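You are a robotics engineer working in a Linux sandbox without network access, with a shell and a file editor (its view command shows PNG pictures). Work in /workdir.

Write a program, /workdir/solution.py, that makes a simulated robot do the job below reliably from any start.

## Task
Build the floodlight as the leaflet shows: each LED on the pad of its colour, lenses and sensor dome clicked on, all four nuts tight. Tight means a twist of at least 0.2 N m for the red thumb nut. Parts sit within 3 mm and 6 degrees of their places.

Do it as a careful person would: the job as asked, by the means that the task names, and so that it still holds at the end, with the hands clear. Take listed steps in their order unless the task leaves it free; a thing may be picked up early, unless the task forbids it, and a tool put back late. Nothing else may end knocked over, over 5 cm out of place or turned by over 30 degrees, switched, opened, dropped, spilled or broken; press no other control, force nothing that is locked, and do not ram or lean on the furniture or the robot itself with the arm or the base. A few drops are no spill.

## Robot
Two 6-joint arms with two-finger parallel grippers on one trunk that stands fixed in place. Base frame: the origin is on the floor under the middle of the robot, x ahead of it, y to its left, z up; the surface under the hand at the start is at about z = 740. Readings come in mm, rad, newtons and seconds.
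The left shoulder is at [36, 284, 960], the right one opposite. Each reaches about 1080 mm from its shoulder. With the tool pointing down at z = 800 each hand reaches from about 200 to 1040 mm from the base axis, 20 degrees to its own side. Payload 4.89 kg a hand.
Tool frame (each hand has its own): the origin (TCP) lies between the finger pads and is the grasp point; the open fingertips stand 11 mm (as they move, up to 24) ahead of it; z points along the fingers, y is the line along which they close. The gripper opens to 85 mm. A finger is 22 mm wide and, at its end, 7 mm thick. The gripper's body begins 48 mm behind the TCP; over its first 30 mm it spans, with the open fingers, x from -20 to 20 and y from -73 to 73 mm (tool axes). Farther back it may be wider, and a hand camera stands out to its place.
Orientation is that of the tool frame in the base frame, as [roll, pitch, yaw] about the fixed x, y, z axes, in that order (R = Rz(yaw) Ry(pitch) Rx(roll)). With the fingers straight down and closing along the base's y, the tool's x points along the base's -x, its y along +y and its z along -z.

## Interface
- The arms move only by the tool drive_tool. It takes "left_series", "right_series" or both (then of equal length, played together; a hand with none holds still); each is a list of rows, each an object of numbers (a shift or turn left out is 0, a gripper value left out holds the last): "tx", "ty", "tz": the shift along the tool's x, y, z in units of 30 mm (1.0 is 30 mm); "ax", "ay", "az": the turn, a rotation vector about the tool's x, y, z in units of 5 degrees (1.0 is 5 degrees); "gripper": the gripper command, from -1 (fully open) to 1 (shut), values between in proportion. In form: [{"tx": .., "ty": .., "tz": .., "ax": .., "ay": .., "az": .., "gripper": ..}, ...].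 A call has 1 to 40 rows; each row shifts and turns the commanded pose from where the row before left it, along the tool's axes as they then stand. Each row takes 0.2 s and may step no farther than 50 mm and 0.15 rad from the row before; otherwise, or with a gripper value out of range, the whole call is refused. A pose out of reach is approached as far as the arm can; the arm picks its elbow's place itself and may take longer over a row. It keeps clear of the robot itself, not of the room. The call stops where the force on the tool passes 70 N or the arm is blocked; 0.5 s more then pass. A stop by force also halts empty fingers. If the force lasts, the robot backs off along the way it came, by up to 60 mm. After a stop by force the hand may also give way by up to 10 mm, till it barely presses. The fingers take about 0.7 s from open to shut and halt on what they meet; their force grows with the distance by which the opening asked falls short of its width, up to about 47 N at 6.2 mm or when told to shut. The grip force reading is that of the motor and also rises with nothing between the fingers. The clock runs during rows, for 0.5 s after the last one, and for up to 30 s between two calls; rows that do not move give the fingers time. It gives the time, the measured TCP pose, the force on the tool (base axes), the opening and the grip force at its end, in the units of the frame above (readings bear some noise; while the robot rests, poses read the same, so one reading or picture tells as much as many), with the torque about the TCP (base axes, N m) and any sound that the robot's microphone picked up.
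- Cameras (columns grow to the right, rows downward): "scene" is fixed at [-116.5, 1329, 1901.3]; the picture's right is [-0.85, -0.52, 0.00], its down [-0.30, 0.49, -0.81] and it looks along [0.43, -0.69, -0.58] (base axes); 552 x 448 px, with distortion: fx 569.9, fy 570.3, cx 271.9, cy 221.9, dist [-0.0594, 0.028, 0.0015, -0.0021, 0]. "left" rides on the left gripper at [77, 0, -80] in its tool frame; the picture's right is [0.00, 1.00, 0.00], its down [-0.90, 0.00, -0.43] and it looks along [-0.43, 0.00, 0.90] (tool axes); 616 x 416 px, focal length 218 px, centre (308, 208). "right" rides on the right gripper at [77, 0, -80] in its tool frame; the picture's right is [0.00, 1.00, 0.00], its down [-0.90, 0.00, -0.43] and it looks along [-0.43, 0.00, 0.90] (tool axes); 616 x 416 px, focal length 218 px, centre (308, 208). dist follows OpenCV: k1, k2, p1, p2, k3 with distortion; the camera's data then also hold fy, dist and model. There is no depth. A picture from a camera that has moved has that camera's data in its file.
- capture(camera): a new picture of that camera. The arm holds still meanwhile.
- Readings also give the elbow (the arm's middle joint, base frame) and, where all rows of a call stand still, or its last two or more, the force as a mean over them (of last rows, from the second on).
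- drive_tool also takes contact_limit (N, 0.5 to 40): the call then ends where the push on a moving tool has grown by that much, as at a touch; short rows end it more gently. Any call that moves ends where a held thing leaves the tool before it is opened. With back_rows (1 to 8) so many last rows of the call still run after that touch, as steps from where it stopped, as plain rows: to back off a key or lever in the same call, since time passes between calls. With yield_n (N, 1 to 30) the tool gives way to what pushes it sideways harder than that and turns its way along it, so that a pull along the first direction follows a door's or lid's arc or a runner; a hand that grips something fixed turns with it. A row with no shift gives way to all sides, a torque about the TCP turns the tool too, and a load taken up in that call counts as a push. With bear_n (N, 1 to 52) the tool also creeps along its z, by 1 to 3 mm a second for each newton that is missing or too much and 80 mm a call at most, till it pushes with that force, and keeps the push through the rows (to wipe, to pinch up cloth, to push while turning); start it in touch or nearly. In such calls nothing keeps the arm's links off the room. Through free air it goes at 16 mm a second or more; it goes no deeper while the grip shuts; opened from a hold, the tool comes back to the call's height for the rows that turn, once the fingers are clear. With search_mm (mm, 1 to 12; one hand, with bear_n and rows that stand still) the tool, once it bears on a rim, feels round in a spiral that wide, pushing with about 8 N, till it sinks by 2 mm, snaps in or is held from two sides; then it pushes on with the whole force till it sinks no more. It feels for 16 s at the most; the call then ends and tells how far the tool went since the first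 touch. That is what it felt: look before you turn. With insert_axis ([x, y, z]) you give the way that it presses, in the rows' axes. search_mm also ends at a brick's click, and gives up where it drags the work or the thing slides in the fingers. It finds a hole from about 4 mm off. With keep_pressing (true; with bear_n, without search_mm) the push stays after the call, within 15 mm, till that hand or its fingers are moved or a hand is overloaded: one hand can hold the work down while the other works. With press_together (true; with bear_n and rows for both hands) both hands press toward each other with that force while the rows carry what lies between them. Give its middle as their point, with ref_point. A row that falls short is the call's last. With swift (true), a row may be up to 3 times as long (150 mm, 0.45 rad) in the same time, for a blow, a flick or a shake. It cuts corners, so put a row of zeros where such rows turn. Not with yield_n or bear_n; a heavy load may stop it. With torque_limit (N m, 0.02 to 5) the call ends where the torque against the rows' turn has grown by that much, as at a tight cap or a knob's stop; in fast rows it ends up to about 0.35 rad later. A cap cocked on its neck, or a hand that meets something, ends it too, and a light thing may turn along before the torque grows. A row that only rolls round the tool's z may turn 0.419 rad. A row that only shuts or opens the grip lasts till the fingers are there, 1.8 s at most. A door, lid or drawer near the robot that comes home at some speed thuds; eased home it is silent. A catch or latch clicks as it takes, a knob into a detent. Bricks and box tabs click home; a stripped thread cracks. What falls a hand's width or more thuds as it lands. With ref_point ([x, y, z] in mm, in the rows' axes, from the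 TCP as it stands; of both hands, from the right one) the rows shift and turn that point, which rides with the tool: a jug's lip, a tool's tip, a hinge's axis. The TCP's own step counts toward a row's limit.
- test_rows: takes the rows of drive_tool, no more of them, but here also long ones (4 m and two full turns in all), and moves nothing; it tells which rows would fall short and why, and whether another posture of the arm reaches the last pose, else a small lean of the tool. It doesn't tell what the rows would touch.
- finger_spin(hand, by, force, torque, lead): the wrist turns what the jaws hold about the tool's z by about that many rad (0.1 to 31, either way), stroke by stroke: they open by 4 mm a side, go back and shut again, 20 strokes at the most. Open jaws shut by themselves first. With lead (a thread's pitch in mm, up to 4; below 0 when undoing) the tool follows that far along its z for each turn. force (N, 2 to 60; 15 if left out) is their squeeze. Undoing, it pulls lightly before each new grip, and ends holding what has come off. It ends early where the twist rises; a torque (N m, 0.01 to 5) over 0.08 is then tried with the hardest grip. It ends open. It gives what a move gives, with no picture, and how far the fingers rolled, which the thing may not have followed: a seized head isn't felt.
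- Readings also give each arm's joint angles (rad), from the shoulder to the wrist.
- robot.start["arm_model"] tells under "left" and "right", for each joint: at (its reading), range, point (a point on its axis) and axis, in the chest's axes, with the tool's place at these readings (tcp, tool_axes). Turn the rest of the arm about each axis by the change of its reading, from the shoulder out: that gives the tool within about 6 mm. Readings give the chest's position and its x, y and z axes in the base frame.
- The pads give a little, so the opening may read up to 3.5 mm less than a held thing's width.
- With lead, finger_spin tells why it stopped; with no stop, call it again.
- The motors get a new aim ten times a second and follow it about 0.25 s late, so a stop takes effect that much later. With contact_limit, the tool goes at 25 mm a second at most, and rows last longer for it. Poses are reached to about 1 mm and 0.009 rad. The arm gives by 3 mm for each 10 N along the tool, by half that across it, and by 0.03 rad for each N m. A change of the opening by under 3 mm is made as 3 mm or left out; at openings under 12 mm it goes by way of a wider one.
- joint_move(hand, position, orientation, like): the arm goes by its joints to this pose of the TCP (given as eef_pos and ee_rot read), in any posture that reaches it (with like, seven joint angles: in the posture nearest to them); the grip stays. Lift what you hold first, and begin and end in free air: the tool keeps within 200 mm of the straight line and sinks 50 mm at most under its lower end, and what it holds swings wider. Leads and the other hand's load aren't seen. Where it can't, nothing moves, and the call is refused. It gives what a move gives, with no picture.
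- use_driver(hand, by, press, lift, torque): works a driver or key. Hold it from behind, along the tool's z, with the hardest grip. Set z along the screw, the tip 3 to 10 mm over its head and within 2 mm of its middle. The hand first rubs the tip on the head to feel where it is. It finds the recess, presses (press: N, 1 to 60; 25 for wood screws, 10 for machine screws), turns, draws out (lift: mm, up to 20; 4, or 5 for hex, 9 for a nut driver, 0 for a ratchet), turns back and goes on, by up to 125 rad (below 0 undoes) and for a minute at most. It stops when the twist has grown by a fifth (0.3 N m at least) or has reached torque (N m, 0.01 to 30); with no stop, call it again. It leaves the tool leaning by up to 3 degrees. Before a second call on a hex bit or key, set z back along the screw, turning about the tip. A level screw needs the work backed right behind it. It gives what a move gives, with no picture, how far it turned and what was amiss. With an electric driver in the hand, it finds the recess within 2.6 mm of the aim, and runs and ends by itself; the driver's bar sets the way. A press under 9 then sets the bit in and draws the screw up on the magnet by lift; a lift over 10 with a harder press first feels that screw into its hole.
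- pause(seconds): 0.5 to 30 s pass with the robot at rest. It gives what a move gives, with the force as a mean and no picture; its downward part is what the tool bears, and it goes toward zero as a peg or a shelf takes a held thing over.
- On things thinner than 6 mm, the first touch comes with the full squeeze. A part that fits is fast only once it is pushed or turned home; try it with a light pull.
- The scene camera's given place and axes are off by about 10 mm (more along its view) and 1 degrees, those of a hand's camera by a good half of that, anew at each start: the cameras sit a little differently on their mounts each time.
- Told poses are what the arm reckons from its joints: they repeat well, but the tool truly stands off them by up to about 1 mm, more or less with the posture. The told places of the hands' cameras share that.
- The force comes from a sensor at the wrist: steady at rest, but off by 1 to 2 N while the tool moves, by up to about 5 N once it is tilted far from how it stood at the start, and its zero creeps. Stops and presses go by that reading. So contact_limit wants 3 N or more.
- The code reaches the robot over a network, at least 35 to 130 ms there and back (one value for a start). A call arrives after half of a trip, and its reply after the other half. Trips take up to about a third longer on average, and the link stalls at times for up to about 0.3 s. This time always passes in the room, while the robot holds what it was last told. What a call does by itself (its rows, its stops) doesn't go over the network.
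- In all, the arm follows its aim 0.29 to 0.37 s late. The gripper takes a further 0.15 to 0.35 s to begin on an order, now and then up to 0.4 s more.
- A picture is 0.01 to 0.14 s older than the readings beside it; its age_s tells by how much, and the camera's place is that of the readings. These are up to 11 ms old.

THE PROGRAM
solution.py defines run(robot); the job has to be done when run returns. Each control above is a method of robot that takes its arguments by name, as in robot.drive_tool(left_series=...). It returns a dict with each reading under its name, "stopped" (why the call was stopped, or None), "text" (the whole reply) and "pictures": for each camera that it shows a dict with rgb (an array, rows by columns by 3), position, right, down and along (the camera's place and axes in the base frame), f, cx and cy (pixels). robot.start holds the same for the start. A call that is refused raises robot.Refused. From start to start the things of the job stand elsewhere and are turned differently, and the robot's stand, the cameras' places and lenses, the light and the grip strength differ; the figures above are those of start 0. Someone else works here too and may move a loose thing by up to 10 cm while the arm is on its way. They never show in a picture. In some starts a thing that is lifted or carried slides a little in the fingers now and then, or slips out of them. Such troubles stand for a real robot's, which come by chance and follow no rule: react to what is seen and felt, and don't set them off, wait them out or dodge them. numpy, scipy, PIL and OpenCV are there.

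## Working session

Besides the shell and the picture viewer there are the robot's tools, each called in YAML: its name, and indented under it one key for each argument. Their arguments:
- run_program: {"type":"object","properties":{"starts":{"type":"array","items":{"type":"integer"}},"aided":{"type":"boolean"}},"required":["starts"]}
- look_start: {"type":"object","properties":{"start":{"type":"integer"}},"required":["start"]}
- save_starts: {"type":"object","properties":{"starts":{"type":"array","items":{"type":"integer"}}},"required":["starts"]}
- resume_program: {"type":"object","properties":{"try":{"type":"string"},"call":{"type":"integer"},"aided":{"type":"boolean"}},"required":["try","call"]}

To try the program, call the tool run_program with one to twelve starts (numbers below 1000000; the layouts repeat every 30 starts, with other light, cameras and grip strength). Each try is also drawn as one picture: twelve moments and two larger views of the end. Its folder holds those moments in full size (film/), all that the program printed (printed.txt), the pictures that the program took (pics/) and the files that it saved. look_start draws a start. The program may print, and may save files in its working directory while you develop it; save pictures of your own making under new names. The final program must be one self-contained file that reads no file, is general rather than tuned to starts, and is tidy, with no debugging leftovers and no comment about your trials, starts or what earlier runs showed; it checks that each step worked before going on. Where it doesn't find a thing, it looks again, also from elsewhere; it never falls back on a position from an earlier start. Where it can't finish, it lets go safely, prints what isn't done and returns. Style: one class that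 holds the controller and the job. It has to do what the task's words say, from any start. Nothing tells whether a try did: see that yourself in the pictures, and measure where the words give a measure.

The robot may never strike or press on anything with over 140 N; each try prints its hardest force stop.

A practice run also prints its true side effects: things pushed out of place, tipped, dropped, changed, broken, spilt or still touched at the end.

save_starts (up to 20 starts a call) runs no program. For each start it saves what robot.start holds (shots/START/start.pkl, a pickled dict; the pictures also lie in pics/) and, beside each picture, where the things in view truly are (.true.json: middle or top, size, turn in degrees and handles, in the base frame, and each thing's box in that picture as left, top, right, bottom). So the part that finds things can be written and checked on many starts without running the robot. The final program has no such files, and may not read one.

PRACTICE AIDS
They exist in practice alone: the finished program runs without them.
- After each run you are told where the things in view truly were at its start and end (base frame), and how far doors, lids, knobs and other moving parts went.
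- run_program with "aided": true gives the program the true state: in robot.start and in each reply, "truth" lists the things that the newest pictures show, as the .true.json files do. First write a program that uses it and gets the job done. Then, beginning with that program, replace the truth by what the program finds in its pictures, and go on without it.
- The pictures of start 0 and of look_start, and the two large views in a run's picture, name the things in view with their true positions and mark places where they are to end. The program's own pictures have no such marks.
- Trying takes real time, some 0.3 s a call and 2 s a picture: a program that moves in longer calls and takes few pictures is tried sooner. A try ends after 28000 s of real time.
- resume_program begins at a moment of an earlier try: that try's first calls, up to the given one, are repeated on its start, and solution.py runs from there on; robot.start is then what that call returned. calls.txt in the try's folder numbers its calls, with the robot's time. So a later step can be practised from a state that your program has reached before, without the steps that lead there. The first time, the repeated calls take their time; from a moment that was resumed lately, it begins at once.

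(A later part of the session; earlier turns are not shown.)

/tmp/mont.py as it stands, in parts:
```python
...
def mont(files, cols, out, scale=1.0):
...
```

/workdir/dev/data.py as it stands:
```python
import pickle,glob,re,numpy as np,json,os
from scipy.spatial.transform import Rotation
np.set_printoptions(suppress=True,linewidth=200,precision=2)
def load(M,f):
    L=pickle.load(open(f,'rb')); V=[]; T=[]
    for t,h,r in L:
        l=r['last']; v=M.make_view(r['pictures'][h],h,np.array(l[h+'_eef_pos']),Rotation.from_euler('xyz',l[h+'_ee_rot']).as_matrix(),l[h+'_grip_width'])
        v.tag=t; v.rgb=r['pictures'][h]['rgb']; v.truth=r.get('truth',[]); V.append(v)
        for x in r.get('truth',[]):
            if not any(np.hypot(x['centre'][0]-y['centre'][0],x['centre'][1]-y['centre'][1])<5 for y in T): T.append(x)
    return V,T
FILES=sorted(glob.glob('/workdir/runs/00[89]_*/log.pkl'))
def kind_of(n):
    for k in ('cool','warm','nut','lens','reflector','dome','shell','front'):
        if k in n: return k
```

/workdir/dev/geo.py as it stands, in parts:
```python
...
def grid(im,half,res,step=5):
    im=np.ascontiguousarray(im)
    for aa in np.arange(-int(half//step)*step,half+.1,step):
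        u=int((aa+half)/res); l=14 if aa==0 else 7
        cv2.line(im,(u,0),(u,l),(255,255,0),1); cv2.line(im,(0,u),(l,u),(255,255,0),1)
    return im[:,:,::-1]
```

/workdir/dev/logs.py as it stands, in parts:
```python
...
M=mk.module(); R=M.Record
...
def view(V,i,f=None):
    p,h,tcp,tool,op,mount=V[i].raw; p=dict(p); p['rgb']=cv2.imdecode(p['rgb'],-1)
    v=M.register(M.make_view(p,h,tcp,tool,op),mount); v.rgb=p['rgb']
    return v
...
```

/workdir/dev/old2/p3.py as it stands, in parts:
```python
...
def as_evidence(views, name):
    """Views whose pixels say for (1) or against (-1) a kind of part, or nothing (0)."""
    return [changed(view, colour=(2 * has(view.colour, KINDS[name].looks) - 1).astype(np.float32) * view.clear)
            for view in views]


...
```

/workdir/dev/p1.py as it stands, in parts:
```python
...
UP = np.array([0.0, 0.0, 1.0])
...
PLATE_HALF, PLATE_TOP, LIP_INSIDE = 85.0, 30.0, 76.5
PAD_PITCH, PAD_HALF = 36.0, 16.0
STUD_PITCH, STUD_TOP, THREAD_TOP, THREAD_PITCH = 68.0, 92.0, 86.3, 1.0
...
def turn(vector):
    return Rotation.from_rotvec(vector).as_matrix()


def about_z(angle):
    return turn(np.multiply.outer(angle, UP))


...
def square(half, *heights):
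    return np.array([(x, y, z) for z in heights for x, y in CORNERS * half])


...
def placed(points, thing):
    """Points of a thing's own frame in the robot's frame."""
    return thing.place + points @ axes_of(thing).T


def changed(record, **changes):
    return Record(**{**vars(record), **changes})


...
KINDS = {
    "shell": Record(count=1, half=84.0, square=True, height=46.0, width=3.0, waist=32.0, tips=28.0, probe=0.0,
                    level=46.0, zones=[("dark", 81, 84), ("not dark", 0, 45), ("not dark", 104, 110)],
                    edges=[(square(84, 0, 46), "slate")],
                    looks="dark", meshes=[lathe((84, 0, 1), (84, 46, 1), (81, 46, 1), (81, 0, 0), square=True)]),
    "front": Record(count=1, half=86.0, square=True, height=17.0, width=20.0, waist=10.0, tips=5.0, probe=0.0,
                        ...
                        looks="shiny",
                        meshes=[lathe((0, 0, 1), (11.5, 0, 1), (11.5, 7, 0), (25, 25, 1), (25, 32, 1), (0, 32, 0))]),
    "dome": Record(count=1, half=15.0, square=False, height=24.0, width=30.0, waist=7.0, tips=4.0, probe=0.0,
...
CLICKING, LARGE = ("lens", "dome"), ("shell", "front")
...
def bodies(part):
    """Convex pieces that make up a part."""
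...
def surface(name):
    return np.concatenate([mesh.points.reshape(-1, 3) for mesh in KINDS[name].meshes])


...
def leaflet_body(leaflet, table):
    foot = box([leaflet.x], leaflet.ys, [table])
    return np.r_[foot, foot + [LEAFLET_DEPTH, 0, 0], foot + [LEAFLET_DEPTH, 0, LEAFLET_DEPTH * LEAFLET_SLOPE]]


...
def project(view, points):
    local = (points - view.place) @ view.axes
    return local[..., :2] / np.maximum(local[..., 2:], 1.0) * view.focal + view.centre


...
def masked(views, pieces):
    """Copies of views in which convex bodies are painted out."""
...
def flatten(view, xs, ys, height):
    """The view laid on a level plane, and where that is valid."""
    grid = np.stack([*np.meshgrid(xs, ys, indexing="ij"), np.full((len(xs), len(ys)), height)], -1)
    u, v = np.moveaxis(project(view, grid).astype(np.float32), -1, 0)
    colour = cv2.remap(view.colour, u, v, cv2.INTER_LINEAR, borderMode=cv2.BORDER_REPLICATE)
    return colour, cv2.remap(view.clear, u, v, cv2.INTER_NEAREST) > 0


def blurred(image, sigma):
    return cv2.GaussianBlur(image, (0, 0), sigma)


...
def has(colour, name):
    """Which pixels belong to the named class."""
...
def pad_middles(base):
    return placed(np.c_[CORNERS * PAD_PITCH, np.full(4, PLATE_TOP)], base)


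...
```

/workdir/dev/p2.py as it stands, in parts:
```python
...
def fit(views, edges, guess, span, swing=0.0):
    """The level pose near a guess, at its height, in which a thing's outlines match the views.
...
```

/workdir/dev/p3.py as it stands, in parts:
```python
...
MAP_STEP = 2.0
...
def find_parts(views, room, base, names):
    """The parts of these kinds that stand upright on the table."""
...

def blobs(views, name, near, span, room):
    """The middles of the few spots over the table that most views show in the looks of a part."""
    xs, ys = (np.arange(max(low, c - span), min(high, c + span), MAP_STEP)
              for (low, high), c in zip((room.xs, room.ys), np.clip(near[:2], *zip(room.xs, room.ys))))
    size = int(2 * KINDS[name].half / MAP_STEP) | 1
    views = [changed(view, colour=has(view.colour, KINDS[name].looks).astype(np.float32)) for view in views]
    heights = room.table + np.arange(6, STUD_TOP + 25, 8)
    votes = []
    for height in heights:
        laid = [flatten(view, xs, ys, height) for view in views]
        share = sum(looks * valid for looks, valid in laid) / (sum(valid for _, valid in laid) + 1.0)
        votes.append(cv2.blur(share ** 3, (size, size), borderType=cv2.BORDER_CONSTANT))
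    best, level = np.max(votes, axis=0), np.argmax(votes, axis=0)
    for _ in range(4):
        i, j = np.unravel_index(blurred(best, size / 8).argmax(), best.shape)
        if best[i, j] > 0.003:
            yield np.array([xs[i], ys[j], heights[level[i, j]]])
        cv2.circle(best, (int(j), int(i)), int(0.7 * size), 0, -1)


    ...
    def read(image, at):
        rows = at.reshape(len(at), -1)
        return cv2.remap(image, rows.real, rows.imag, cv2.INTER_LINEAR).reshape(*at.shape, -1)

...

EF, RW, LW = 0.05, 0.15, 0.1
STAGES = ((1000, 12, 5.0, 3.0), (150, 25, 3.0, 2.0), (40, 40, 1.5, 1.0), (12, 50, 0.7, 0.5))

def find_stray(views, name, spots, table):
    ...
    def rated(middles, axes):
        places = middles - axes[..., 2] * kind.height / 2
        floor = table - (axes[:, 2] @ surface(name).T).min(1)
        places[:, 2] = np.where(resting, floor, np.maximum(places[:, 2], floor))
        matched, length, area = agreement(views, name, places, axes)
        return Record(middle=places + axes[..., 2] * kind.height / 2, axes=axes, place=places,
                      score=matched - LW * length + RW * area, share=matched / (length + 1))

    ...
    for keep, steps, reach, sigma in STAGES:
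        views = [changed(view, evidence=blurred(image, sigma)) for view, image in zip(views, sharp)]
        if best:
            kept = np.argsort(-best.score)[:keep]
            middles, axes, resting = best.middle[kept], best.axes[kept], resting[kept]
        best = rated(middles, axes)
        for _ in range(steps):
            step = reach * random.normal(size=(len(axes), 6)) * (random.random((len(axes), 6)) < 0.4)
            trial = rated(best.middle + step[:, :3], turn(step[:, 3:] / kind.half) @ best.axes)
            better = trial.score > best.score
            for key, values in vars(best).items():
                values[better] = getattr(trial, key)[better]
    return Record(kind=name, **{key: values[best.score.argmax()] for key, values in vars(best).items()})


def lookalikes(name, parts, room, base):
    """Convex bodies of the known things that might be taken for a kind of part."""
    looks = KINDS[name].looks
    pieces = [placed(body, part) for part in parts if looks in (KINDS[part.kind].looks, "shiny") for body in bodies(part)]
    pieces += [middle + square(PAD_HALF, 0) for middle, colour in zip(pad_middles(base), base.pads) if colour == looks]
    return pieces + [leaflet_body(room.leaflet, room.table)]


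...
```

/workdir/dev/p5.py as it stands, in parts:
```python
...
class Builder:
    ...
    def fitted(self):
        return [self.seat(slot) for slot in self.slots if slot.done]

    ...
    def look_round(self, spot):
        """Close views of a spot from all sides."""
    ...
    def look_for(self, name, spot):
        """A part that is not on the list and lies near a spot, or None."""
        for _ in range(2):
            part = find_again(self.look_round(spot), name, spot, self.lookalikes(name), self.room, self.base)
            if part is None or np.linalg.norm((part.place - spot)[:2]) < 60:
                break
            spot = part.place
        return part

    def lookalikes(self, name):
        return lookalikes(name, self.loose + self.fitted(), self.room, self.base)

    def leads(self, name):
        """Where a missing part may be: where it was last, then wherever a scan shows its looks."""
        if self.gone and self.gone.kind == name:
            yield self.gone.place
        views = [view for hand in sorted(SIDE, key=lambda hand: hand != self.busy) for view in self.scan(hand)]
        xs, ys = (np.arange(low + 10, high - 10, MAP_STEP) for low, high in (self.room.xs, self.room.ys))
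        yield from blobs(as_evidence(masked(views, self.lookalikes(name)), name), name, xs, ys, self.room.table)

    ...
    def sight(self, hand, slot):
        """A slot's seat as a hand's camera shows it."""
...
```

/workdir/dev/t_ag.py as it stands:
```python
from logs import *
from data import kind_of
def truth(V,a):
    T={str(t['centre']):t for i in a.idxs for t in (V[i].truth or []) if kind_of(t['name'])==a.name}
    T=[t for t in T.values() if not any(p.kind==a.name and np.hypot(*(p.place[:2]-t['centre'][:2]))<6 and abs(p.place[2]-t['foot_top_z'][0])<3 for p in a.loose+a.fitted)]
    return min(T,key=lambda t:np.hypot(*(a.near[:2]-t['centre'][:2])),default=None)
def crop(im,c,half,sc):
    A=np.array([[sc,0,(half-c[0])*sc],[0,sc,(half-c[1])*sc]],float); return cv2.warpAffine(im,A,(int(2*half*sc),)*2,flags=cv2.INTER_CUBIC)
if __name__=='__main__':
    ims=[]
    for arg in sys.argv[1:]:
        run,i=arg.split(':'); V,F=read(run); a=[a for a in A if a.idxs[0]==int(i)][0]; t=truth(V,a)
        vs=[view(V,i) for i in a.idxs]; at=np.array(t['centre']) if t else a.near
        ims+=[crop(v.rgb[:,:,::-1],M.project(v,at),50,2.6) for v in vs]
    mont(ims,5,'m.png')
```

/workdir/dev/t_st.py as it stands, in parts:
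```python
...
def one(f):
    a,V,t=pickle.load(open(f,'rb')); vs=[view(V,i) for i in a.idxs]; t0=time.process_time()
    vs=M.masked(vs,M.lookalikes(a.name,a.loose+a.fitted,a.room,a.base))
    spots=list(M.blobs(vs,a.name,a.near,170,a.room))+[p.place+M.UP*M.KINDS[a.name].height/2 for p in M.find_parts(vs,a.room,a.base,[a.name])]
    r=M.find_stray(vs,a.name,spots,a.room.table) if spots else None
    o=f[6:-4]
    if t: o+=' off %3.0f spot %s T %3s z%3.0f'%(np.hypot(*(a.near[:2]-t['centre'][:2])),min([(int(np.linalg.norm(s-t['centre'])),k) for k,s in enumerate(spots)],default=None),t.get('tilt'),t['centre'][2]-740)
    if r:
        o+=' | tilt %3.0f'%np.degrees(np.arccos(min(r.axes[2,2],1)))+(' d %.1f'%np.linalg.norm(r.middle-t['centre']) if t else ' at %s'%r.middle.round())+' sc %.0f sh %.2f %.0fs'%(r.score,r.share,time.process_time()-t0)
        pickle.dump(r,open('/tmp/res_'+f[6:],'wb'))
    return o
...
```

```bash
cd /workdir/dev && export OMP_NUM_THREADS=1 OPENBLAS_NUM_THREADS=1; for o in "RW=0.05" "RW=0.02" "RW=0.05;STAGES=((1000,30,5.,2.),(150,40,3.,1.5),(40,40,1.5,1.),(12,60,.7,.5))"; do echo $o; python t_st.py reflector "$o" | sed -e 's/_reflector.*T/ T/' | paste - - ; done
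```

```text
RW=0.05
021_90_097 T  61 z 18 | tilt  60 d 1.3 sc 590 sh 0.50 1s	021_90_114 T  61 z 18 | tilt  59 d 1.1 sc 698 sh 0.48 2s
021_90_119 T  61 z 18 | tilt 104 d 560.1 sc 338 sh 0.33 1s	021_90_124 T  61 z 18 | tilt 121 d 509.8 sc 182 sh 0.30 1s
021_90_130 T  61 z 18 | tilt  59 d 1.1 sc 577 sh 0.50 1s	021_91_099 T 180 z 16 | tilt 179 d 0.7 sc 647 sh 0.58 2s
021_91_104 T 180 z 16 | tilt 179 d 1.4 sc 765 sh 0.57 1s	021_91_110 T  61 z 18 | tilt  59 d 0.7 sc 622 sh 0.49 2s
021_91_116 T   0 z 16 | tilt   5 d 1.6 sc 988 sh 0.65 2s	021_91_124 T   0 z 16 | tilt   0 d 1.3 sc 1030 sh 0.67 2s
021_91_129 T   0 z 16 | tilt   4 d 0.9 sc 1011 sh 0.68 2s	021_92_104 T  61 z 18 | tilt   5 d 8.2 sc 474 sh 0.29 1s
021_92_109 T  61 z 18 | tilt  21 d 10.6 sc 440 sh 0.22 1s	021_92_123 T  61 z 18 | tilt  20 d 10.0 sc 444 sh 0.23 1s
RW=0.02
021_90_097 T  61 z 18 | tilt  59 d 1.0 sc 534 sh 0.51 1s	021_90_114 T  61 z 18 | tilt  59 d 1.0 sc 564 sh 0.48 2s
021_90_119 T  61 z 18 | tilt 104 d 559.9 sc 309 sh 0.32 1s	021_90_124 T  61 z 18 | tilt 121 d 510.1 sc 208 sh 0.33 1s
021_90_130 T  61 z 18 | tilt  59 d 1.1 sc 517 sh 0.50 1s	021_91_099 T 180 z 16 | tilt 179 d 0.6 sc 607 sh 0.59 2s
021_91_104 T 180 z 16 | tilt 178 d 1.4 sc 710 sh 0.57 1s	021_91_110 T  61 z 18 | tilt  59 d 0.9 sc 505 sh 0.49 2s
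021_91_116 T   0 z 16 | tilt   4 d 1.4 sc 793 sh 0.65 2s	021_91_124 T   0 z 16 | tilt   2 d 1.2 sc 831 sh 0.67 2s
021_91_129 T   0 z 16 | tilt   4 d 0.9 sc 818 sh 0.68 2s	021_92_104 T  61 z 18 | tilt   8 d 9.8 sc 317 sh 0.29 1s
021_92_109 T  61 z 18 | tilt  59 d 1.0 sc 504 sh 0.53 1s	021_92_123 T  61 z 18 | tilt  45 d 11.6 sc 314 sh 0.30 1s
RW=0.05;STAGES=((1000,30,5.,2.),(150,40,3.,1.5),(40,40,1.5,1.),(12,60,.7,.5))
021_90_097 T  61 z 18 | tilt  60 d 1.1 sc 594 sh 0.50 2s	021_90_114 T  61 z 18 | tilt  59 d 1.1 sc 702 sh 0.48 2s
021_90_119 T  61 z 18 | tilt 104 d 567.7 sc 367 sh 0.35 2s	021_90_124 T  61 z 18 | tilt 112 d 590.1 sc 229 sh 0.22 2s
021_90_130 T  61 z 18 | tilt  59 d 1.1 sc 573 sh 0.49 2s	021_91_099 T 180 z 16 | tilt 180 d 0.6 sc 652 sh 0.59 2s
021_91_104 T 180 z 16 | tilt 178 d 1.1 sc 768 sh 0.57 2s	021_91_110 T  61 z 18 | tilt  60 d 0.6 sc 631 sh 0.50 2s
021_91_116 T   0 z 16 | tilt   4 d 1.5 sc 989 sh 0.65 3s	021_91_124 T   0 z 16 | tilt   2 d 1.0 sc 1031 sh 0.67 3s
021_91_129 T   0 z 16 | tilt   6 d 1.6 sc 1013 sh 0.68 3s	021_92_104 T  61 z 18 | tilt   5 d 8.4 sc 464 sh 0.28 2s
021_92_109 T  61 z 18 | tilt  59 d 1.0 sc 603 sh 0.52 2s	021_92_123 T  61 z 18 | tilt  20 d 10.1 sc 443 sh 0.23 2s
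```

```bash
cd /workdir/dev && python - <<'E'
s=open('p1.py').read()
s=s.replace("(25, 25, 1), (25, 32, 1), (0, 32, 0))","(25, 25, 1), (25, 32, 1), (22.5, 32, 1),\n                                      (0, 32, 0))")
open('p1.py','w').write(s)
s=open('p3.py').read()
s=s.replace('''            trial = rated(''','''            step[resting & (reach > 1), 3:5] = 0
            trial = rated(''')
s=s.replace("EF, RW, LW = 0.05, 0.15, 0.1","EF, RW, LW = 0.05, 0.04, 0.1").replace("STAGES = ((1000, 12, 5.0, 3.0), (150, 25, 3.0, 2.0), (40, 40, 1.5, 1.0), (12, 50, 0.7, 0.5))","STAGES = ((2000, 15, 6.0, 3.0), (400, 40, 5.0, 2.0), (150, 50, 2.5, 1.0), (20, 80, 0.8, 0.5))")
open('p3.py','w').write(s)
E
export OMP_NUM_THREADS=1 OPENBLAS_NUM_THREADS=1; for o in "RW=0.04" "RW=0.02"; do echo $o; python t_st.py reflector "$o" | sed -e 's/_reflector.*T/ T/' | paste - - ; done
```

```text
RW=0.04
021_90_097 T  61 z 18 | tilt  59 d 0.9 sc 631 sh 0.48 3s	021_90_114 T  61 z 18 | tilt  59 d 0.8 sc 760 sh 0.45 3s
021_90_119 T  61 z 18 | tilt 104 d 564.0 sc 607 sh 0.45 3s	021_90_124 T  61 z 18 | tilt 121 d 504.5 sc 396 sh 0.42 3s
021_90_130 T  61 z 18 | tilt  58 d 1.0 sc 626 sh 0.47 3s	021_91_099 T 180 z 16 | tilt 180 d 0.5 sc 637 sh 0.59 3s
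021_91_104 T 180 z 16 | tilt 178 d 1.4 sc 747 sh 0.57 3s	021_91_110 T  61 z 18 | tilt  60 d 0.8 sc 739 sh 0.50 3s
021_91_116 T   0 z 16 | tilt   0 d 1.0 sc 1277 sh 0.68 3s	021_91_124 T   0 z 16 | tilt   2 d 1.1 sc 1324 sh 0.69 3s
021_91_129 T   0 z 16 | tilt   0 d 0.7 sc 1311 sh 0.70 3s	021_92_104 T  61 z 18 | tilt  59 d 1.2 sc 706 sh 0.50 3s
021_92_109 T  61 z 18 | tilt  58 d 1.2 sc 711 sh 0.52 3s	021_92_123 T  61 z 18 | tilt  59 d 0.9 sc 696 sh 0.45 3s
RW=0.02
021_90_097 T  61 z 18 | tilt  59 d 1.2 sc 591 sh 0.48 3s	021_90_114 T  61 z 18 | tilt  59 d 0.8 sc 672 sh 0.45 3s
021_90_119 T  61 z 18 | tilt 104 d 567.2 sc 602 sh 0.45 3s	021_90_124 T  61 z 18 | tilt 117 d 497.4 sc 435 sh 0.40 3s
021_90_130 T  61 z 18 | tilt  58 d 0.9 sc 583 sh 0.47 3s	021_91_099 T 180 z 16 | tilt 180 d 0.6 sc 608 sh 0.59 3s
021_91_104 T 180 z 16 | tilt 179 d 1.5 sc 711 sh 0.57 3s	021_91_110 T  61 z 18 | tilt  60 d 1.0 sc 666 sh 0.50 3s
021_91_116 T   0 z 16 | tilt   0 d 1.0 sc 1145 sh 0.68 3s	021_91_124 T   0 z 16 | tilt   2 d 1.0 sc 1186 sh 0.69 3s
021_91_129 T   0 z 16 | tilt   0 d 0.7 sc 1181 sh 0.70 3s	021_92_104 T  61 z 18 | tilt  59 d 1.3 sc 633 sh 0.50 3s
021_92_109 T  61 z 18 | tilt  59 d 1.3 sc 641 sh 0.53 3s	021_92_123 T  61 z 18 | tilt  58 d 1.1 sc 618 sh 0.47 3s
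```

```bash
cd /workdir/dev && cat > t_show.py <<'E'
from t_ag import *
import os
ims=[]
half=int(sys.argv[1])
for arg in sys.argv[2:]:
    f=glob.glob(f'cases/*{arg.rstrip("!")}*')[0]
    a,V,t=pickle.load(open(f,'rb')); vs=[view(V,i) for i in a.idxs]
    r=pickle.load(open('/tmp/res_'+f[6:],'rb')) if os.path.exists('/tmp/res_'+f[6:]) else None
    at=np.array(t['centre']) if arg.endswith('!') and t else r.middle if r else a.near
    for v in vs:
        c=M.project(v,at); sc=130/half; im=crop(v.rgb[:,:,::-1],c,half,sc)
        if r:
            for p in M.project(v,M.placed(M.surface(r.kind),r)): cv2.circle(im,tuple(((p-c+half)*sc).round().astype(int).tolist()),1,(0,255,0),-1)
        ims.append(im)
mont(ims,5,'m.png')
E
python t_show.py 50 90_119 90_124
```

```text
(no output)
```

View /workdir/dev/m.png

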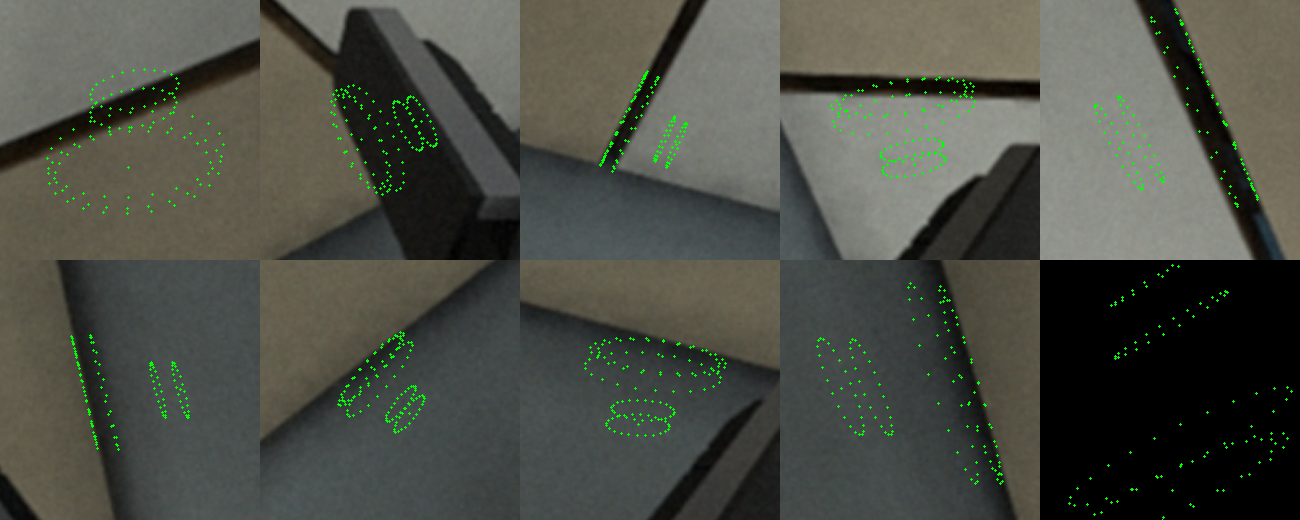

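```bash
cd /workdir/dev && python - <<'E'
s=open('p3.py').read()
i=s.index('def blobs(')
s=s[:i]+'''def unexplained(views, name, parts, room, base):
    """Copies of views without what lies off the table and the known things that might pass for a kind of part."""
    looks = KINDS[name].looks
    pieces = [placed(body, part) for part in parts for body in bodies(part)
              if looks in (KINDS[part.kind].looks, "shiny")]
    pieces += [middle + square(PAD_HALF, 0) for middle, colour in zip(pad_middles(base), base.pads) if colour == looks]
    views = masked(views, pieces + [leaflet_body(room.leaflet, room.table)])
    low, high = np.transpose([room.xs, room.ys])
    for view in views:
        pixels = np.indices(view.clear.shape[::-1]).T
        rays = np.dstack([(pixels - view.centre) / view.focal, np.ones(view.clear.shape)]) @ view.axes.T
        spots = view.place[:2] + rays[..., :2] * (view.place[2] - room.table) / np.maximum(-rays[..., 2:], 1e-3)
        view.clear &= ((spots > low + 12) & (spots < high - 12)).all(-1)
    return views


def blobs(views, name, near, span, table):
    """The middles of the few spots near a place that most views show in the looks of a part."""
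    xs, ys = (np.arange(c - span, c + span, MAP_STEP) for c in near[:2])
    size = int(2 * KINDS[name].half / MAP_STEP) | 1
    views = [changed(view, colour=has(view.colour, KINDS[name].looks).astype(np.float32)) for view in views]
    heights = table + np.arange(6, STUD_TOP + 25, 8)
    votes = []
    for height in heights:
        laid = [flatten(view, xs, ys, height) for view in views]
        share = sum(looks * valid for looks, valid in laid) / (sum(valid for _, valid in laid) + 1.0)
        votes.append(cv2.blur(share ** 3, (size, size)))
    best, level = blurred(np.max(votes, axis=0), size / 8), np.argmax(votes, axis=0)
    for _ in range(5):
        i, j = np.unravel_index(best.argmax(), best.shape)
        if best[i, j] > 0.005:
            yield np.array([xs[i], ys[j], heights[level[i, j]]])
        cv2.circle(best, (int(j), int(i)), size, 0, -1)


def evidence(view, name):
    """For each pixel: whether it has a part's looks (1) or not (-1), and the direction of an edge there,
    as a vector of twice its angle."""
    logs = blurred(np.log(view.colour + 0.15), 0.5)
    edges = ((cv2.Sobel(logs, -1, 0, 1) - 1j * cv2.Sobel(logs, -1, 1, 0)) ** 2).mean(-1)
    edges /= (np.abs(edges) + blurred(np.abs(edges), 1.5)) / 2 + 0.05
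    layers = [2.0 * has(view.colour, KINDS[name].looks) - 1, edges.real, edges.imag]
    return (np.dstack(layers) * view.clear[..., None]).astype(np.float32)


def agreement(view, mesh, places, axes):
    """For each pose of a mesh: the evidence along its edges, their length in sight, the evidence on the bands
    that have the part's looks, and their area in sight. Pixels are complex numbers here."""
    def read(pixels):
        rows = pixels.reshape(len(pixels), -1)
        values = cv2.remap(view.evidence, rows.real, rows.imag, cv2.INTER_LINEAR)
        return np.moveaxis(values, -1, 0).reshape(3, *pixels.shape)

    points = places[:, None] + mesh.points.reshape(-1, 3) @ np.swapaxes(axes, 1, 2)
    corners = project(view, points).astype(np.float32).view(np.complex64).reshape(-1, *mesh.points.shape[:2])
    beside = np.roll(corners, 1, 2)
    faces = ((beside[:, 1:] - corners[:, :-1]).conj() * (corners[:, 1:] - beside[:, :-1])).imag / 2
    facing = np.pad(faces > 0, ((0, 0), (1, 1), (0, 0)))
    matched = length = 0
    for start, end, shown in ((corners, beside, facing[:, 1:] | facing[:, :-1]),
                              (corners[:, 1:], corners[:, :-1], (faces > 0) != np.roll(faces > 0, -1, 2))):
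        run, (looks, cosine, sine) = (end - start) * shown, read((start + end) / 2)
        along = run ** 2 / (np.abs(run) + 1e-6)
        matched += (along.real * cosine + along.imag * sine).sum((1, 2))
        length += np.abs(run * (looks != 0)).sum((1, 2))
    middles = (corners + beside) / 2
    looks = read((middles[:, 1:] + middles[:, :-1]) / 2)[0] * faces.clip(0) * mesh.marked
    scale = ((places - view.place) @ view.axes[:, 2] / view.focal).clip(0, 1)
    return np.array([matched, length, looks.sum((1, 2)) * scale, np.abs(looks).sum((1, 2)) * scale]) * scale


def find_stray(views, name, spots, table):
    """The pose that agrees best with the views, by ever smaller random steps from ever fewer guesses.

    Half of the guesses rest on the table, and keep their tilt till the last round.
    """
    def rated(guess):
        places = guess.middle - guess.axes[..., 2] * kind.height / 2
        floor = table - (guess.axes[:, 2] @ surface(name).T).min(1)
        places[:, 2] = np.where(guess.resting, floor, np.maximum(places[:, 2], floor))
        matched, length, looks, area = sum(agreement(view, mesh, places, guess.axes)
                                           for view in views for mesh in kind.meshes)
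        return changed(guess, place=places, middle=places + guess.axes[..., 2] * kind.height / 2,
                       score=matched - 0.1 * length + 0.04 * looks, share=matched / (length + 100),
                       likeness=looks / (area + 100))

    kind, random, sharp = KINDS[name], np.random.default_rng(0), [evidence(view, name) for view in views]
    spot, resting, yaw, tilt = (grid.ravel() for grid in np.meshgrid(
        range(len(spots)), (True, False), np.radians(np.arange(0, 360, 24)),
        np.radians((0, 10, 20, 30) if name in LARGE else (0, 30, 60, 90, 135, 180))))
    best = Record(middle=np.array(spots)[spot], resting=resting,
                  axes=Rotation.from_euler("ZYZ", np.c_[yaw, tilt, np.where(tilt < 1, -0.74 * yaw, 0)]).as_matrix())
    for steps, reach, sigma, keep in ((15, 6.0, 3.0, 400), (40, 5.0, 2.0, 150), (50, 2.5, 1.0, 20), (80, 0.8, 0.5, 1)):
        views = [changed(view, evidence=blurred(image, sigma)) for view, image in zip(views, sharp)]
        best = rated(best)
        size = (steps, len(best.score), 6)
        for step in reach * random.normal(size=size) * (random.random(size) < 0.4):
            step[best.resting & (keep > 1), 3:5] = 0
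            trial = rated(changed(best, middle=best.middle + step[:, :3],
                                  axes=turn(step[:, 3:] / kind.half) @ best.axes))
            better = trial.score > best.score
            for key, values in vars(best).items():
                values[better] = getattr(trial, key)[better]
        best = Record(**{key: values[np.argsort(-best.score)[:keep]] for key, values in vars(best).items()})
    return Record(kind=name, **{key: values[0] for key, values in vars(best).items()})


def find_again(views, name, near, room, base):
    """A part that lies in any way near a place, or None."""
    kind = KINDS[name]
    spots = list(blobs(views, name, near, 170, room.table))
    spots += [part.place + UP * kind.height / 2 for part in find_parts(views, room, base, [name])]
    part = find_stray(views, name, spots, room.table) if spots else None
    if part is None or part.share < 0.35 or part.likeness < 0.2:
        return None
    if part.axes[2, 2] < np.cos(0.15) or part.place[2] > room.table + 3.5:
        return part
    guess = Record(place=np.r_[part.middle[:2], room.table], yaw=np.arctan2(part.axes[1, 0], part.axes[0, 0]))
    return changed(fit(views, kind.edges, guess, 4, 0.1 if kind.square else 0.0), kind=name, confirmed=True)
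'''
open('p3.py','w').write(s)
s=open('p5.py').read()
s=s.replace("part = find_again(self.look_round(spot), name, spot, self.lookalikes(name), self.room, self.base)","part = find_again(self.unexplained(self.look_round(spot), name), name, spot, self.room, self.base)")
s=s.replace('''    def lookalikes(self, name):
        return lookalikes(name, self.loose + self.fitted(), self.room, self.base)''','''    def unexplained(self, views, name):
        return unexplained(views, name, self.loose + self.fitted(), self.room, self.base)''')
s=s.replace('''        xs, ys = (np.arange(low + 10, high - 10, MAP_STEP) for low, high in (self.room.xs, self.room.ys))
        yield from blobs(as_evidence(masked(views, self.lookalikes(name)), name), name, xs, ys, self.room.table)''','''        middle, span = np.mean([self.room.xs, self.room.ys], axis=1), np.ptp(self.room.ys) / 2
        yield from blobs(self.unexplained(views, name), name, middle, span, self.room.table)''')
open('p5.py','w').write(s)
s=open('t_st.py').read()
s=s.replace("vs=M.masked(vs,M.lookalikes(a.name,a.loose+a.fitted,a.room,a.base))","""if NEG:
        r0=pickle.load(open('/tmp/res_'+f[6:],'rb')); a.loose.append(r0); a.name=NEG; t=None
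    vs=M.unexplained(vs,a.name,a.loose+a.fitted,a.room,a.base)""").replace("170,a.room)","170,a.room.table)").replace("sh %.2f %.0fs'%(r.score,r.share,","sh %.2f lk %.2f %.0fs'%(r.score,r.share,r.likeness,").replace("        pickle.dump(r,","        if not NEG: pickle.dump(r,").replace("def one","NEG=getattr(M,'NEG',None)\ndef one")
open('t_st.py','w').write(s)
E
export OMP_NUM_THREADS=1 OPENBLAS_NUM_THREADS=1; python t_st.py | sed -e 's/^021_//; s/ off.*T / T/; s/  */ /g' | paste - - ; for k in reflector lens dome shell front cool nut; do echo NEG $k; python t_st.py 90_059 91_042 91_124 91_158 92_104 92_116 "NEG='$k'" | sed -e 's/.*| tilt//; s/^021.*/none/; s/  */ /g' | paste - - -; done
```

```text
90_040_cool T 0 z 6 | tilt 1 d 1.0 sc 1441 sh 0.74 lk 0.91 4s	90_045_cool T 0 z 6 | tilt 3 d 1.3 sc 1433 sh 0.73 lk 0.92 4s
90_059_warm T 11 z 40 | tilt 10 d 0.7 sc 1352 sh 0.63 lk 0.95 3s	90_065_warm T 0 z 6 | tilt 2 d 1.2 sc 1362 sh 0.69 lk 0.94 4s
90_073_warm T 0 z 6 | tilt 1 d 0.8 sc 1354 sh 0.69 lk 0.72 4s	90_078_warm T 0 z 6 | tilt 1 d 0.8 sc 1378 sh 0.70 lk 0.94 4s
90_097_reflector T 61 z 18 | tilt 59 d 1.1 sc 639 sh 0.45 lk 0.52 4s	90_114_reflector T 61 z 18 | tilt 58 d 0.9 sc 757 sh 0.42 lk 0.88 3s
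90_119_reflector T 61 z 18	90_124_reflector T 61 z 18
90_130_reflector T 61 z 18 | tilt 59 d 0.9 sc 629 sh 0.44 lk 0.51 3s	91_027_warm T 0 z 6 | tilt 1 d 1.0 sc 1261 sh 0.71 lk 0.91 4s
91_034_warm T 0 z 6 | tilt 2 d 1.3 sc 1240 sh 0.70 lk 0.93 4s	91_042_warm T 90 z 18 | tilt 92 d 0.5 sc 765 sh 0.67 lk 0.75 2s
91_047_warm T 90 z 18 | tilt 90 d 0.2 sc 900 sh 0.72 lk 0.88 3s	91_053_warm T 0 z 6 | tilt 1 d 0.5 sc 1271 sh 0.72 lk 0.96 4s
91_066_cool T 0 z 6 | tilt 1 d 1.0 sc 1374 sh 0.77 lk 0.95 3s	91_099_reflector T180 z 16 | tilt 180 d 0.6 sc 632 sh 0.54 lk 0.89 4s
91_104_reflector T180 z 16 | tilt 178 d 1.5 sc 748 sh 0.53 lk 0.93 3s	91_110_reflector T 61 z 18 | tilt 59 d 0.8 sc 737 sh 0.47 lk 0.88 3s
91_116_reflector T 0 z 16 | tilt 0 d 0.9 sc 1278 sh 0.65 lk 0.98 4s	91_124_reflector T 0 z 16 | tilt 2 d 1.0 sc 1323 sh 0.66 lk 0.99 3s
91_129_reflector T 0 z 16 | tilt 1 d 0.6 sc 1312 sh 0.67 lk 0.98 3s	91_158_lens T180 z 5 | tilt 178 d 2.3 sc 1463 sh 0.68 lk 0.79 3s
91_163_lens T180 z 5 | tilt 179 d 2.5 sc 1704 sh 0.77 lk 0.85 3s	91_169_lens T 90 z 25 | tilt 91 d 1.1 sc 1342 sh 0.69 lk 0.81 3s
91_174_lens T 90 z 25 | tilt 91 d 0.8 sc 1073 sh 0.68 lk 0.92 3s	91_179_lens T 90 z 25
91_184_lens T 90 z 25	92_028_warm T 11 z 40 | tilt 10 d 0.5 sc 1335 sh 0.69 lk 0.79 3s
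92_033_warm T 11 z 40 | tilt 11 d 0.7 sc 1389 sh 0.70 lk 0.85 3s	92_039_warm T 10 z 39 | tilt 8 d 0.9 sc 1330 sh 0.69 lk 0.80 3s
92_045_warm T 0 z 6 | tilt 2 d 1.6 sc 1298 sh 0.72 lk 0.94 4s	92_068_warm T 0 z 6 | tilt 1 d 1.4 sc 1222 sh 0.67 lk 0.96 3s
92_073_warm T 0 z 6 | tilt 2 d 1.4 sc 1291 sh 0.71 lk 0.92 3s	92_080_warm T 0 z 6 | tilt 1 d 1.0 sc 1235 sh 0.69 lk 0.69 4s
92_085_warm T 0 z 6 | tilt 2 d 1.5 sc 1270 sh 0.70 lk 0.94 3s	92_104_reflector T 61 z 18 | tilt 58 d 1.2 sc 707 sh 0.47 lk 0.97 3s
92_109_reflector T 61 z 18 | tilt 59 d 1.3 sc 714 sh 0.49 lk 0.95 3s	92_116_shell T 0 z 23 | tilt 0 d 0.9 sc 6394 sh 0.77 lk 0.91 4s
92_123_reflector T 61 z 18 | tilt 59 d 1.2 sc 684 sh 0.44 lk 0.85 3s	
NEG reflector
 20 at [665. 57. 768.] sc 506 sh 0.28 lk 0.27 3s	 6 at [718. 45. 761.] sc 535 sh 0.31 lk 0.33 3s	 97 at [724. 87. 784.] sc 361 sh 0.31 lk 0.15 3s
 89 at [785. -55. 765.] sc 479 sh 0.46 lk 0.55 3s	 87 at [749. -55. 774.] sc 412 sh 0.57 lk 0.35 3s	 94 at [675. 85. 767.] sc 313 sh 0.31 lk 0.67 3s
NEG lens
 178 at [525. 70. 769.] sc 1143 sh 0.59 lk -0.90 3s	 107 at [715. -81. 785.] sc 397 sh 0.27 lk 0.29 3s	 177 at [637. 163. 769.] sc 1204 sh 0.60 lk -0.86 3s
 176 at [716. -22. 806.] sc 1102 sh 0.53 lk -0.79 3s	 91 at [752. -69. 769.] sc 485 sh 0.48 lk -0.32 3s	 101 at [685. 101. 790.] sc 428 sh 0.40 lk -0.26 3s
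NEG dome
 64 at [535. 75. 777.] sc 296 sh 0.36 lk 0.28 3s	 131 at [747. 48. 772.] sc 157 sh 0.25 lk 0.14 2s	 111 at [789. -34. 799.] sc 259 sh 0.37 lk 0.57 2s
 167 at [711. -17. 802.] sc 319 sh 0.37 lk 0.42 2s	 137 at [740. -13. 808.] sc 249 sh 0.32 lk 0.40 2s	 1 at [535. 218. 755.] sc 315 sh 0.46 lk 0.78 3s
NEG shell
 2 at [698. 16. 767.] sc 850 sh 0.24 lk -0.23 4s	 31 at [886. 171. 821.] sc 286 sh 0.05 lk 0.49 4s	 49 at [ 746. -138. 856.] sc 30 sh 0.16 lk 0.00 3s
 0 at [750. 10. 764.] sc 1363 sh 0.36 lk -0.43 4s	 0 at [798. 214. 764.] sc 1240 sh 0.27 lk 0.59 5s	 2 at [667. 234. 769.] sc 1101 sh 0.27 lk 0.60 4s
NEG front
 44 at [863. 64. 861.] sc 222 sh 0.08 lk 0.67 6s	 43 at [889. 184. 835.] sc 169 sh 0.23 lk 0.96 6s	 34 at [ 796. -125. 837.] sc 80 sh 0.16 lk 0.59 7s
 4 at [766. 0. 759.] sc 355 sh 0.15 lk 0.03 6s	 10 at [795. 216. 764.] sc 920 sh 0.12 lk 0.94 7s	 2 at [671. 242. 749.] sc 993 sh 0.19 lk 0.91 7s
NEG cool
none	none	none
none	none	none
NEG nut
none	none	none
none	none	none
```

```bash
cd /workdir/dev && python - <<'E'
s=open('p3.py').read()
s=s.replace('''def find_stray(views, name, spots, table):''','''def find_stray(views, name, spots, base):''')
s=s.replace("Half of the guesses rest on the table, and keep","Half of the guesses rest on the table or the base, and keep")
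s=s.replace('''        floor = table - (guess.axes[:, 2] @ surface(name).T).min(1)
        places[:, 2] = np.where(guess.resting, floor, np.maximum(places[:, 2], floor))
''','''        points = (places[:, None] - base.place + surface(name) @ np.swapaxes(guess.axes, 1, 2)) @ about_z(base.yaw)
        sunk = (PLATE_TOP * (np.abs(points[..., :2]).max(-1) < LIP_INSIDE) - points[..., 2]).max(1)
        places[:, 2] += np.where(guess.resting, sunk, sunk.clip(0))
''')
s=s.replace('''        return changed(guess, place=places, middle=places + guess.axes[..., 2] * kind.height / 2,
                       score=matched - 0.1 * length + 0.04 * looks, share=matched / (length + 100),
                       likeness=looks / (area + 100))
''','''        likeness = (1 + looks / (area + 100)) / 2
        return changed(guess, place=places, middle=places + guess.axes[..., 2] * kind.height / 2, likeness=likeness,
                       score=likeness * matched - 0.1 * length + 0.02 * looks, share=likeness * matched / (length + 300))
''')
s=s.replace("find_stray(views, name, spots, room.table)","find_stray(views, name, spots, base)")
open('p3.py','w').write(s)
s=open('t_st.py').read()
s=s.replace("spots,a.room.table)","spots,a.base)")
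open('t_st.py','w').write(s)
E
export OMP_NUM_THREADS=1 OPENBLAS_NUM_THREADS=1; python t_st.py reflector lens 91_04 92_03 | sed -e 's/^021_//; s/ off.*T/ T/; s/  */ /g' | paste - - ; for k in reflector lens dome shell front; do echo NEG $k; python t_st.py 90_059 91_042 91_124 91_158 92_104 92_116 "NEG='$k'" | sed -e 's/.*| tilt//; s/^021.*/none/; s/  */ /g' | paste - - -; done
```

```text
90_097_reflector T 61 z 18 | tilt 59 d 1.0 sc 428 sh 0.30 lk 0.76 4s	90_114_reflector T 61 z 18 | tilt 59 d 0.8 sc 628 sh 0.36 lk 0.94 4s
90_119_reflector T 61 z 18	90_124_reflector T 61 z 18
90_130_reflector T 61 z 18 | tilt 59 d 0.9 sc 418 sh 0.30 lk 0.76 4s	91_099_reflector T 180 z 16 | tilt 179 d 0.7 sc 565 sh 0.44 lk 0.95 4s
91_104_reflector T 180 z 16 | tilt 178 d 1.4 sc 685 sh 0.45 lk 0.97 4s	91_110_reflector T 61 z 18 | tilt 60 d 0.8 sc 624 sh 0.39 lk 0.94 4s
91_116_reflector T 0 z 16 | tilt 0 d 0.9 sc 1136 sh 0.58 lk 0.99 4s	91_124_reflector T 0 z 16 | tilt 2 d 0.9 sc 1175 sh 0.59 lk 0.99 4s
91_129_reflector T 0 z 16 | tilt 0 d 0.7 sc 1171 sh 0.59 lk 0.99 4s	92_104_reflector T 61 z 18 | tilt 58 d 1.4 sc 608 sh 0.40 lk 0.99 4s
92_109_reflector T 61 z 18 | tilt 59 d 1.3 sc 625 sh 0.42 lk 0.97 4s	92_123_reflector T 61 z 18 | tilt 59 d 1.0 sc 566 sh 0.36 lk 0.92 4s
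91_158_lens T 180 z 5 | tilt 176 d 2.1 sc 1277 sh 0.57 lk 0.91 3s	91_163_lens T 180 z 5 | tilt 179 d 1.9 sc 1567 sh 0.67 lk 0.95 3s
91_169_lens T 90 z 25 | tilt 91 d 1.1 sc 1156 sh 0.57 lk 0.91 3s	91_174_lens T 90 z 25 | tilt 91 d 0.6 sc 986 sh 0.59 lk 0.96 3s
91_179_lens T 90 z 25	91_184_lens T 90 z 25
91_042_warm T 90 z 18 | tilt 91 d 0.2 sc 638 sh 0.50 lk 0.87 2s	91_047_warm T 90 z 18 | tilt 91 d 0.3 sc 817 sh 0.60 lk 0.94 4s
92_033_warm T 11 z 40 | tilt 11 d 0.9 sc 1214 sh 0.58 lk 0.93 3s	92_039_warm T 10 z 39 | tilt 8 d 1.5 sc 1193 sh 0.59 lk 0.94 4s
NEG reflector
 130 at [725. 84. 805.] sc 78 sh 0.13 lk 0.62 4s	 100 at [696. -60. 796.] sc 135 sh 0.15 lk 0.69 4s	 120 at [743. 93. 801.] sc 205 sh 0.21 lk 0.69 4s
 90 at [714. -55. 785.] sc 213 sh 0.22 lk 0.73 4s	 86 at [746. -55. 784.] sc 281 sh 0.34 lk 0.89 4s	 92 at [665. 85. 786.] sc 212 sh 0.24 lk 0.82 4s
NEG lens
 89 at [674. -73. 782.] sc 180 sh 0.18 lk 0.67 3s	 85 at [875. 148. 765.] sc 239 sh 0.26 lk 0.95 3s	 90 at [787. 152. 765.] sc 235 sh 0.25 lk 0.92 3s
 90 at [801. -76. 765.] sc 265 sh 0.23 lk 0.66 3s	 90 at [725. -74. 810.] sc 300 sh 0.30 lk 0.83 3s	 138 at [680. 119. 777.] sc 208 sh 0.18 lk 0.85 3s
NEG dome
 50 at [531. 78. 772.] sc 163 sh 0.19 lk 0.70 3s	 71 at [762. -77. 847.] sc 62 sh 0.14 lk 0.90 3s	 111 at [788. -34. 799.] sc 181 sh 0.23 lk 0.79 3s
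 130 at [718. -15. 805.] sc 193 sh 0.21 lk 0.80 3s	 67 at [737. -12. 813.] sc 149 sh 0.18 lk 0.78 3s	 3 at [535. 218. 755.] sc 251 sh 0.32 lk 0.89 3s
NEG shell
 36 at [685. 58. 908.] sc 133 sh 0.05 lk 0.75 4s	 26 at [888. 183. 848.] sc 119 sh 0.18 lk 0.95 4s	 28 at [ 777. -113. 851.] sc -6 sh 0.07 lk 0.50 4s
 34 at [892. 93. 825.] sc 43 sh 0.03 lk 0.67 4s	 0 at [798. 214. 764.] sc 738 sh 0.20 lk 0.80 5s	 2 at [667. 234. 768.] sc 719 sh 0.21 lk 0.81 4s
NEG front
 51 at [841. 83. 844.] sc 101 sh 0.03 lk 0.90 7s	 36 at [866. 189. 839.] sc 63 sh 0.12 lk 0.95 7s	 56 at [ 764. -109. 843.] sc 22 sh 0.08 lk 0.47 7s
 49 at [883. 132. 867.] sc 34 sh 0.06 lk 0.84 8s	 9 at [795. 216. 766.] sc 546 sh 0.13 lk 0.98 8s	 1 at [673. 242. 752.] sc 716 sh 0.18 lk 0.96 8s
```

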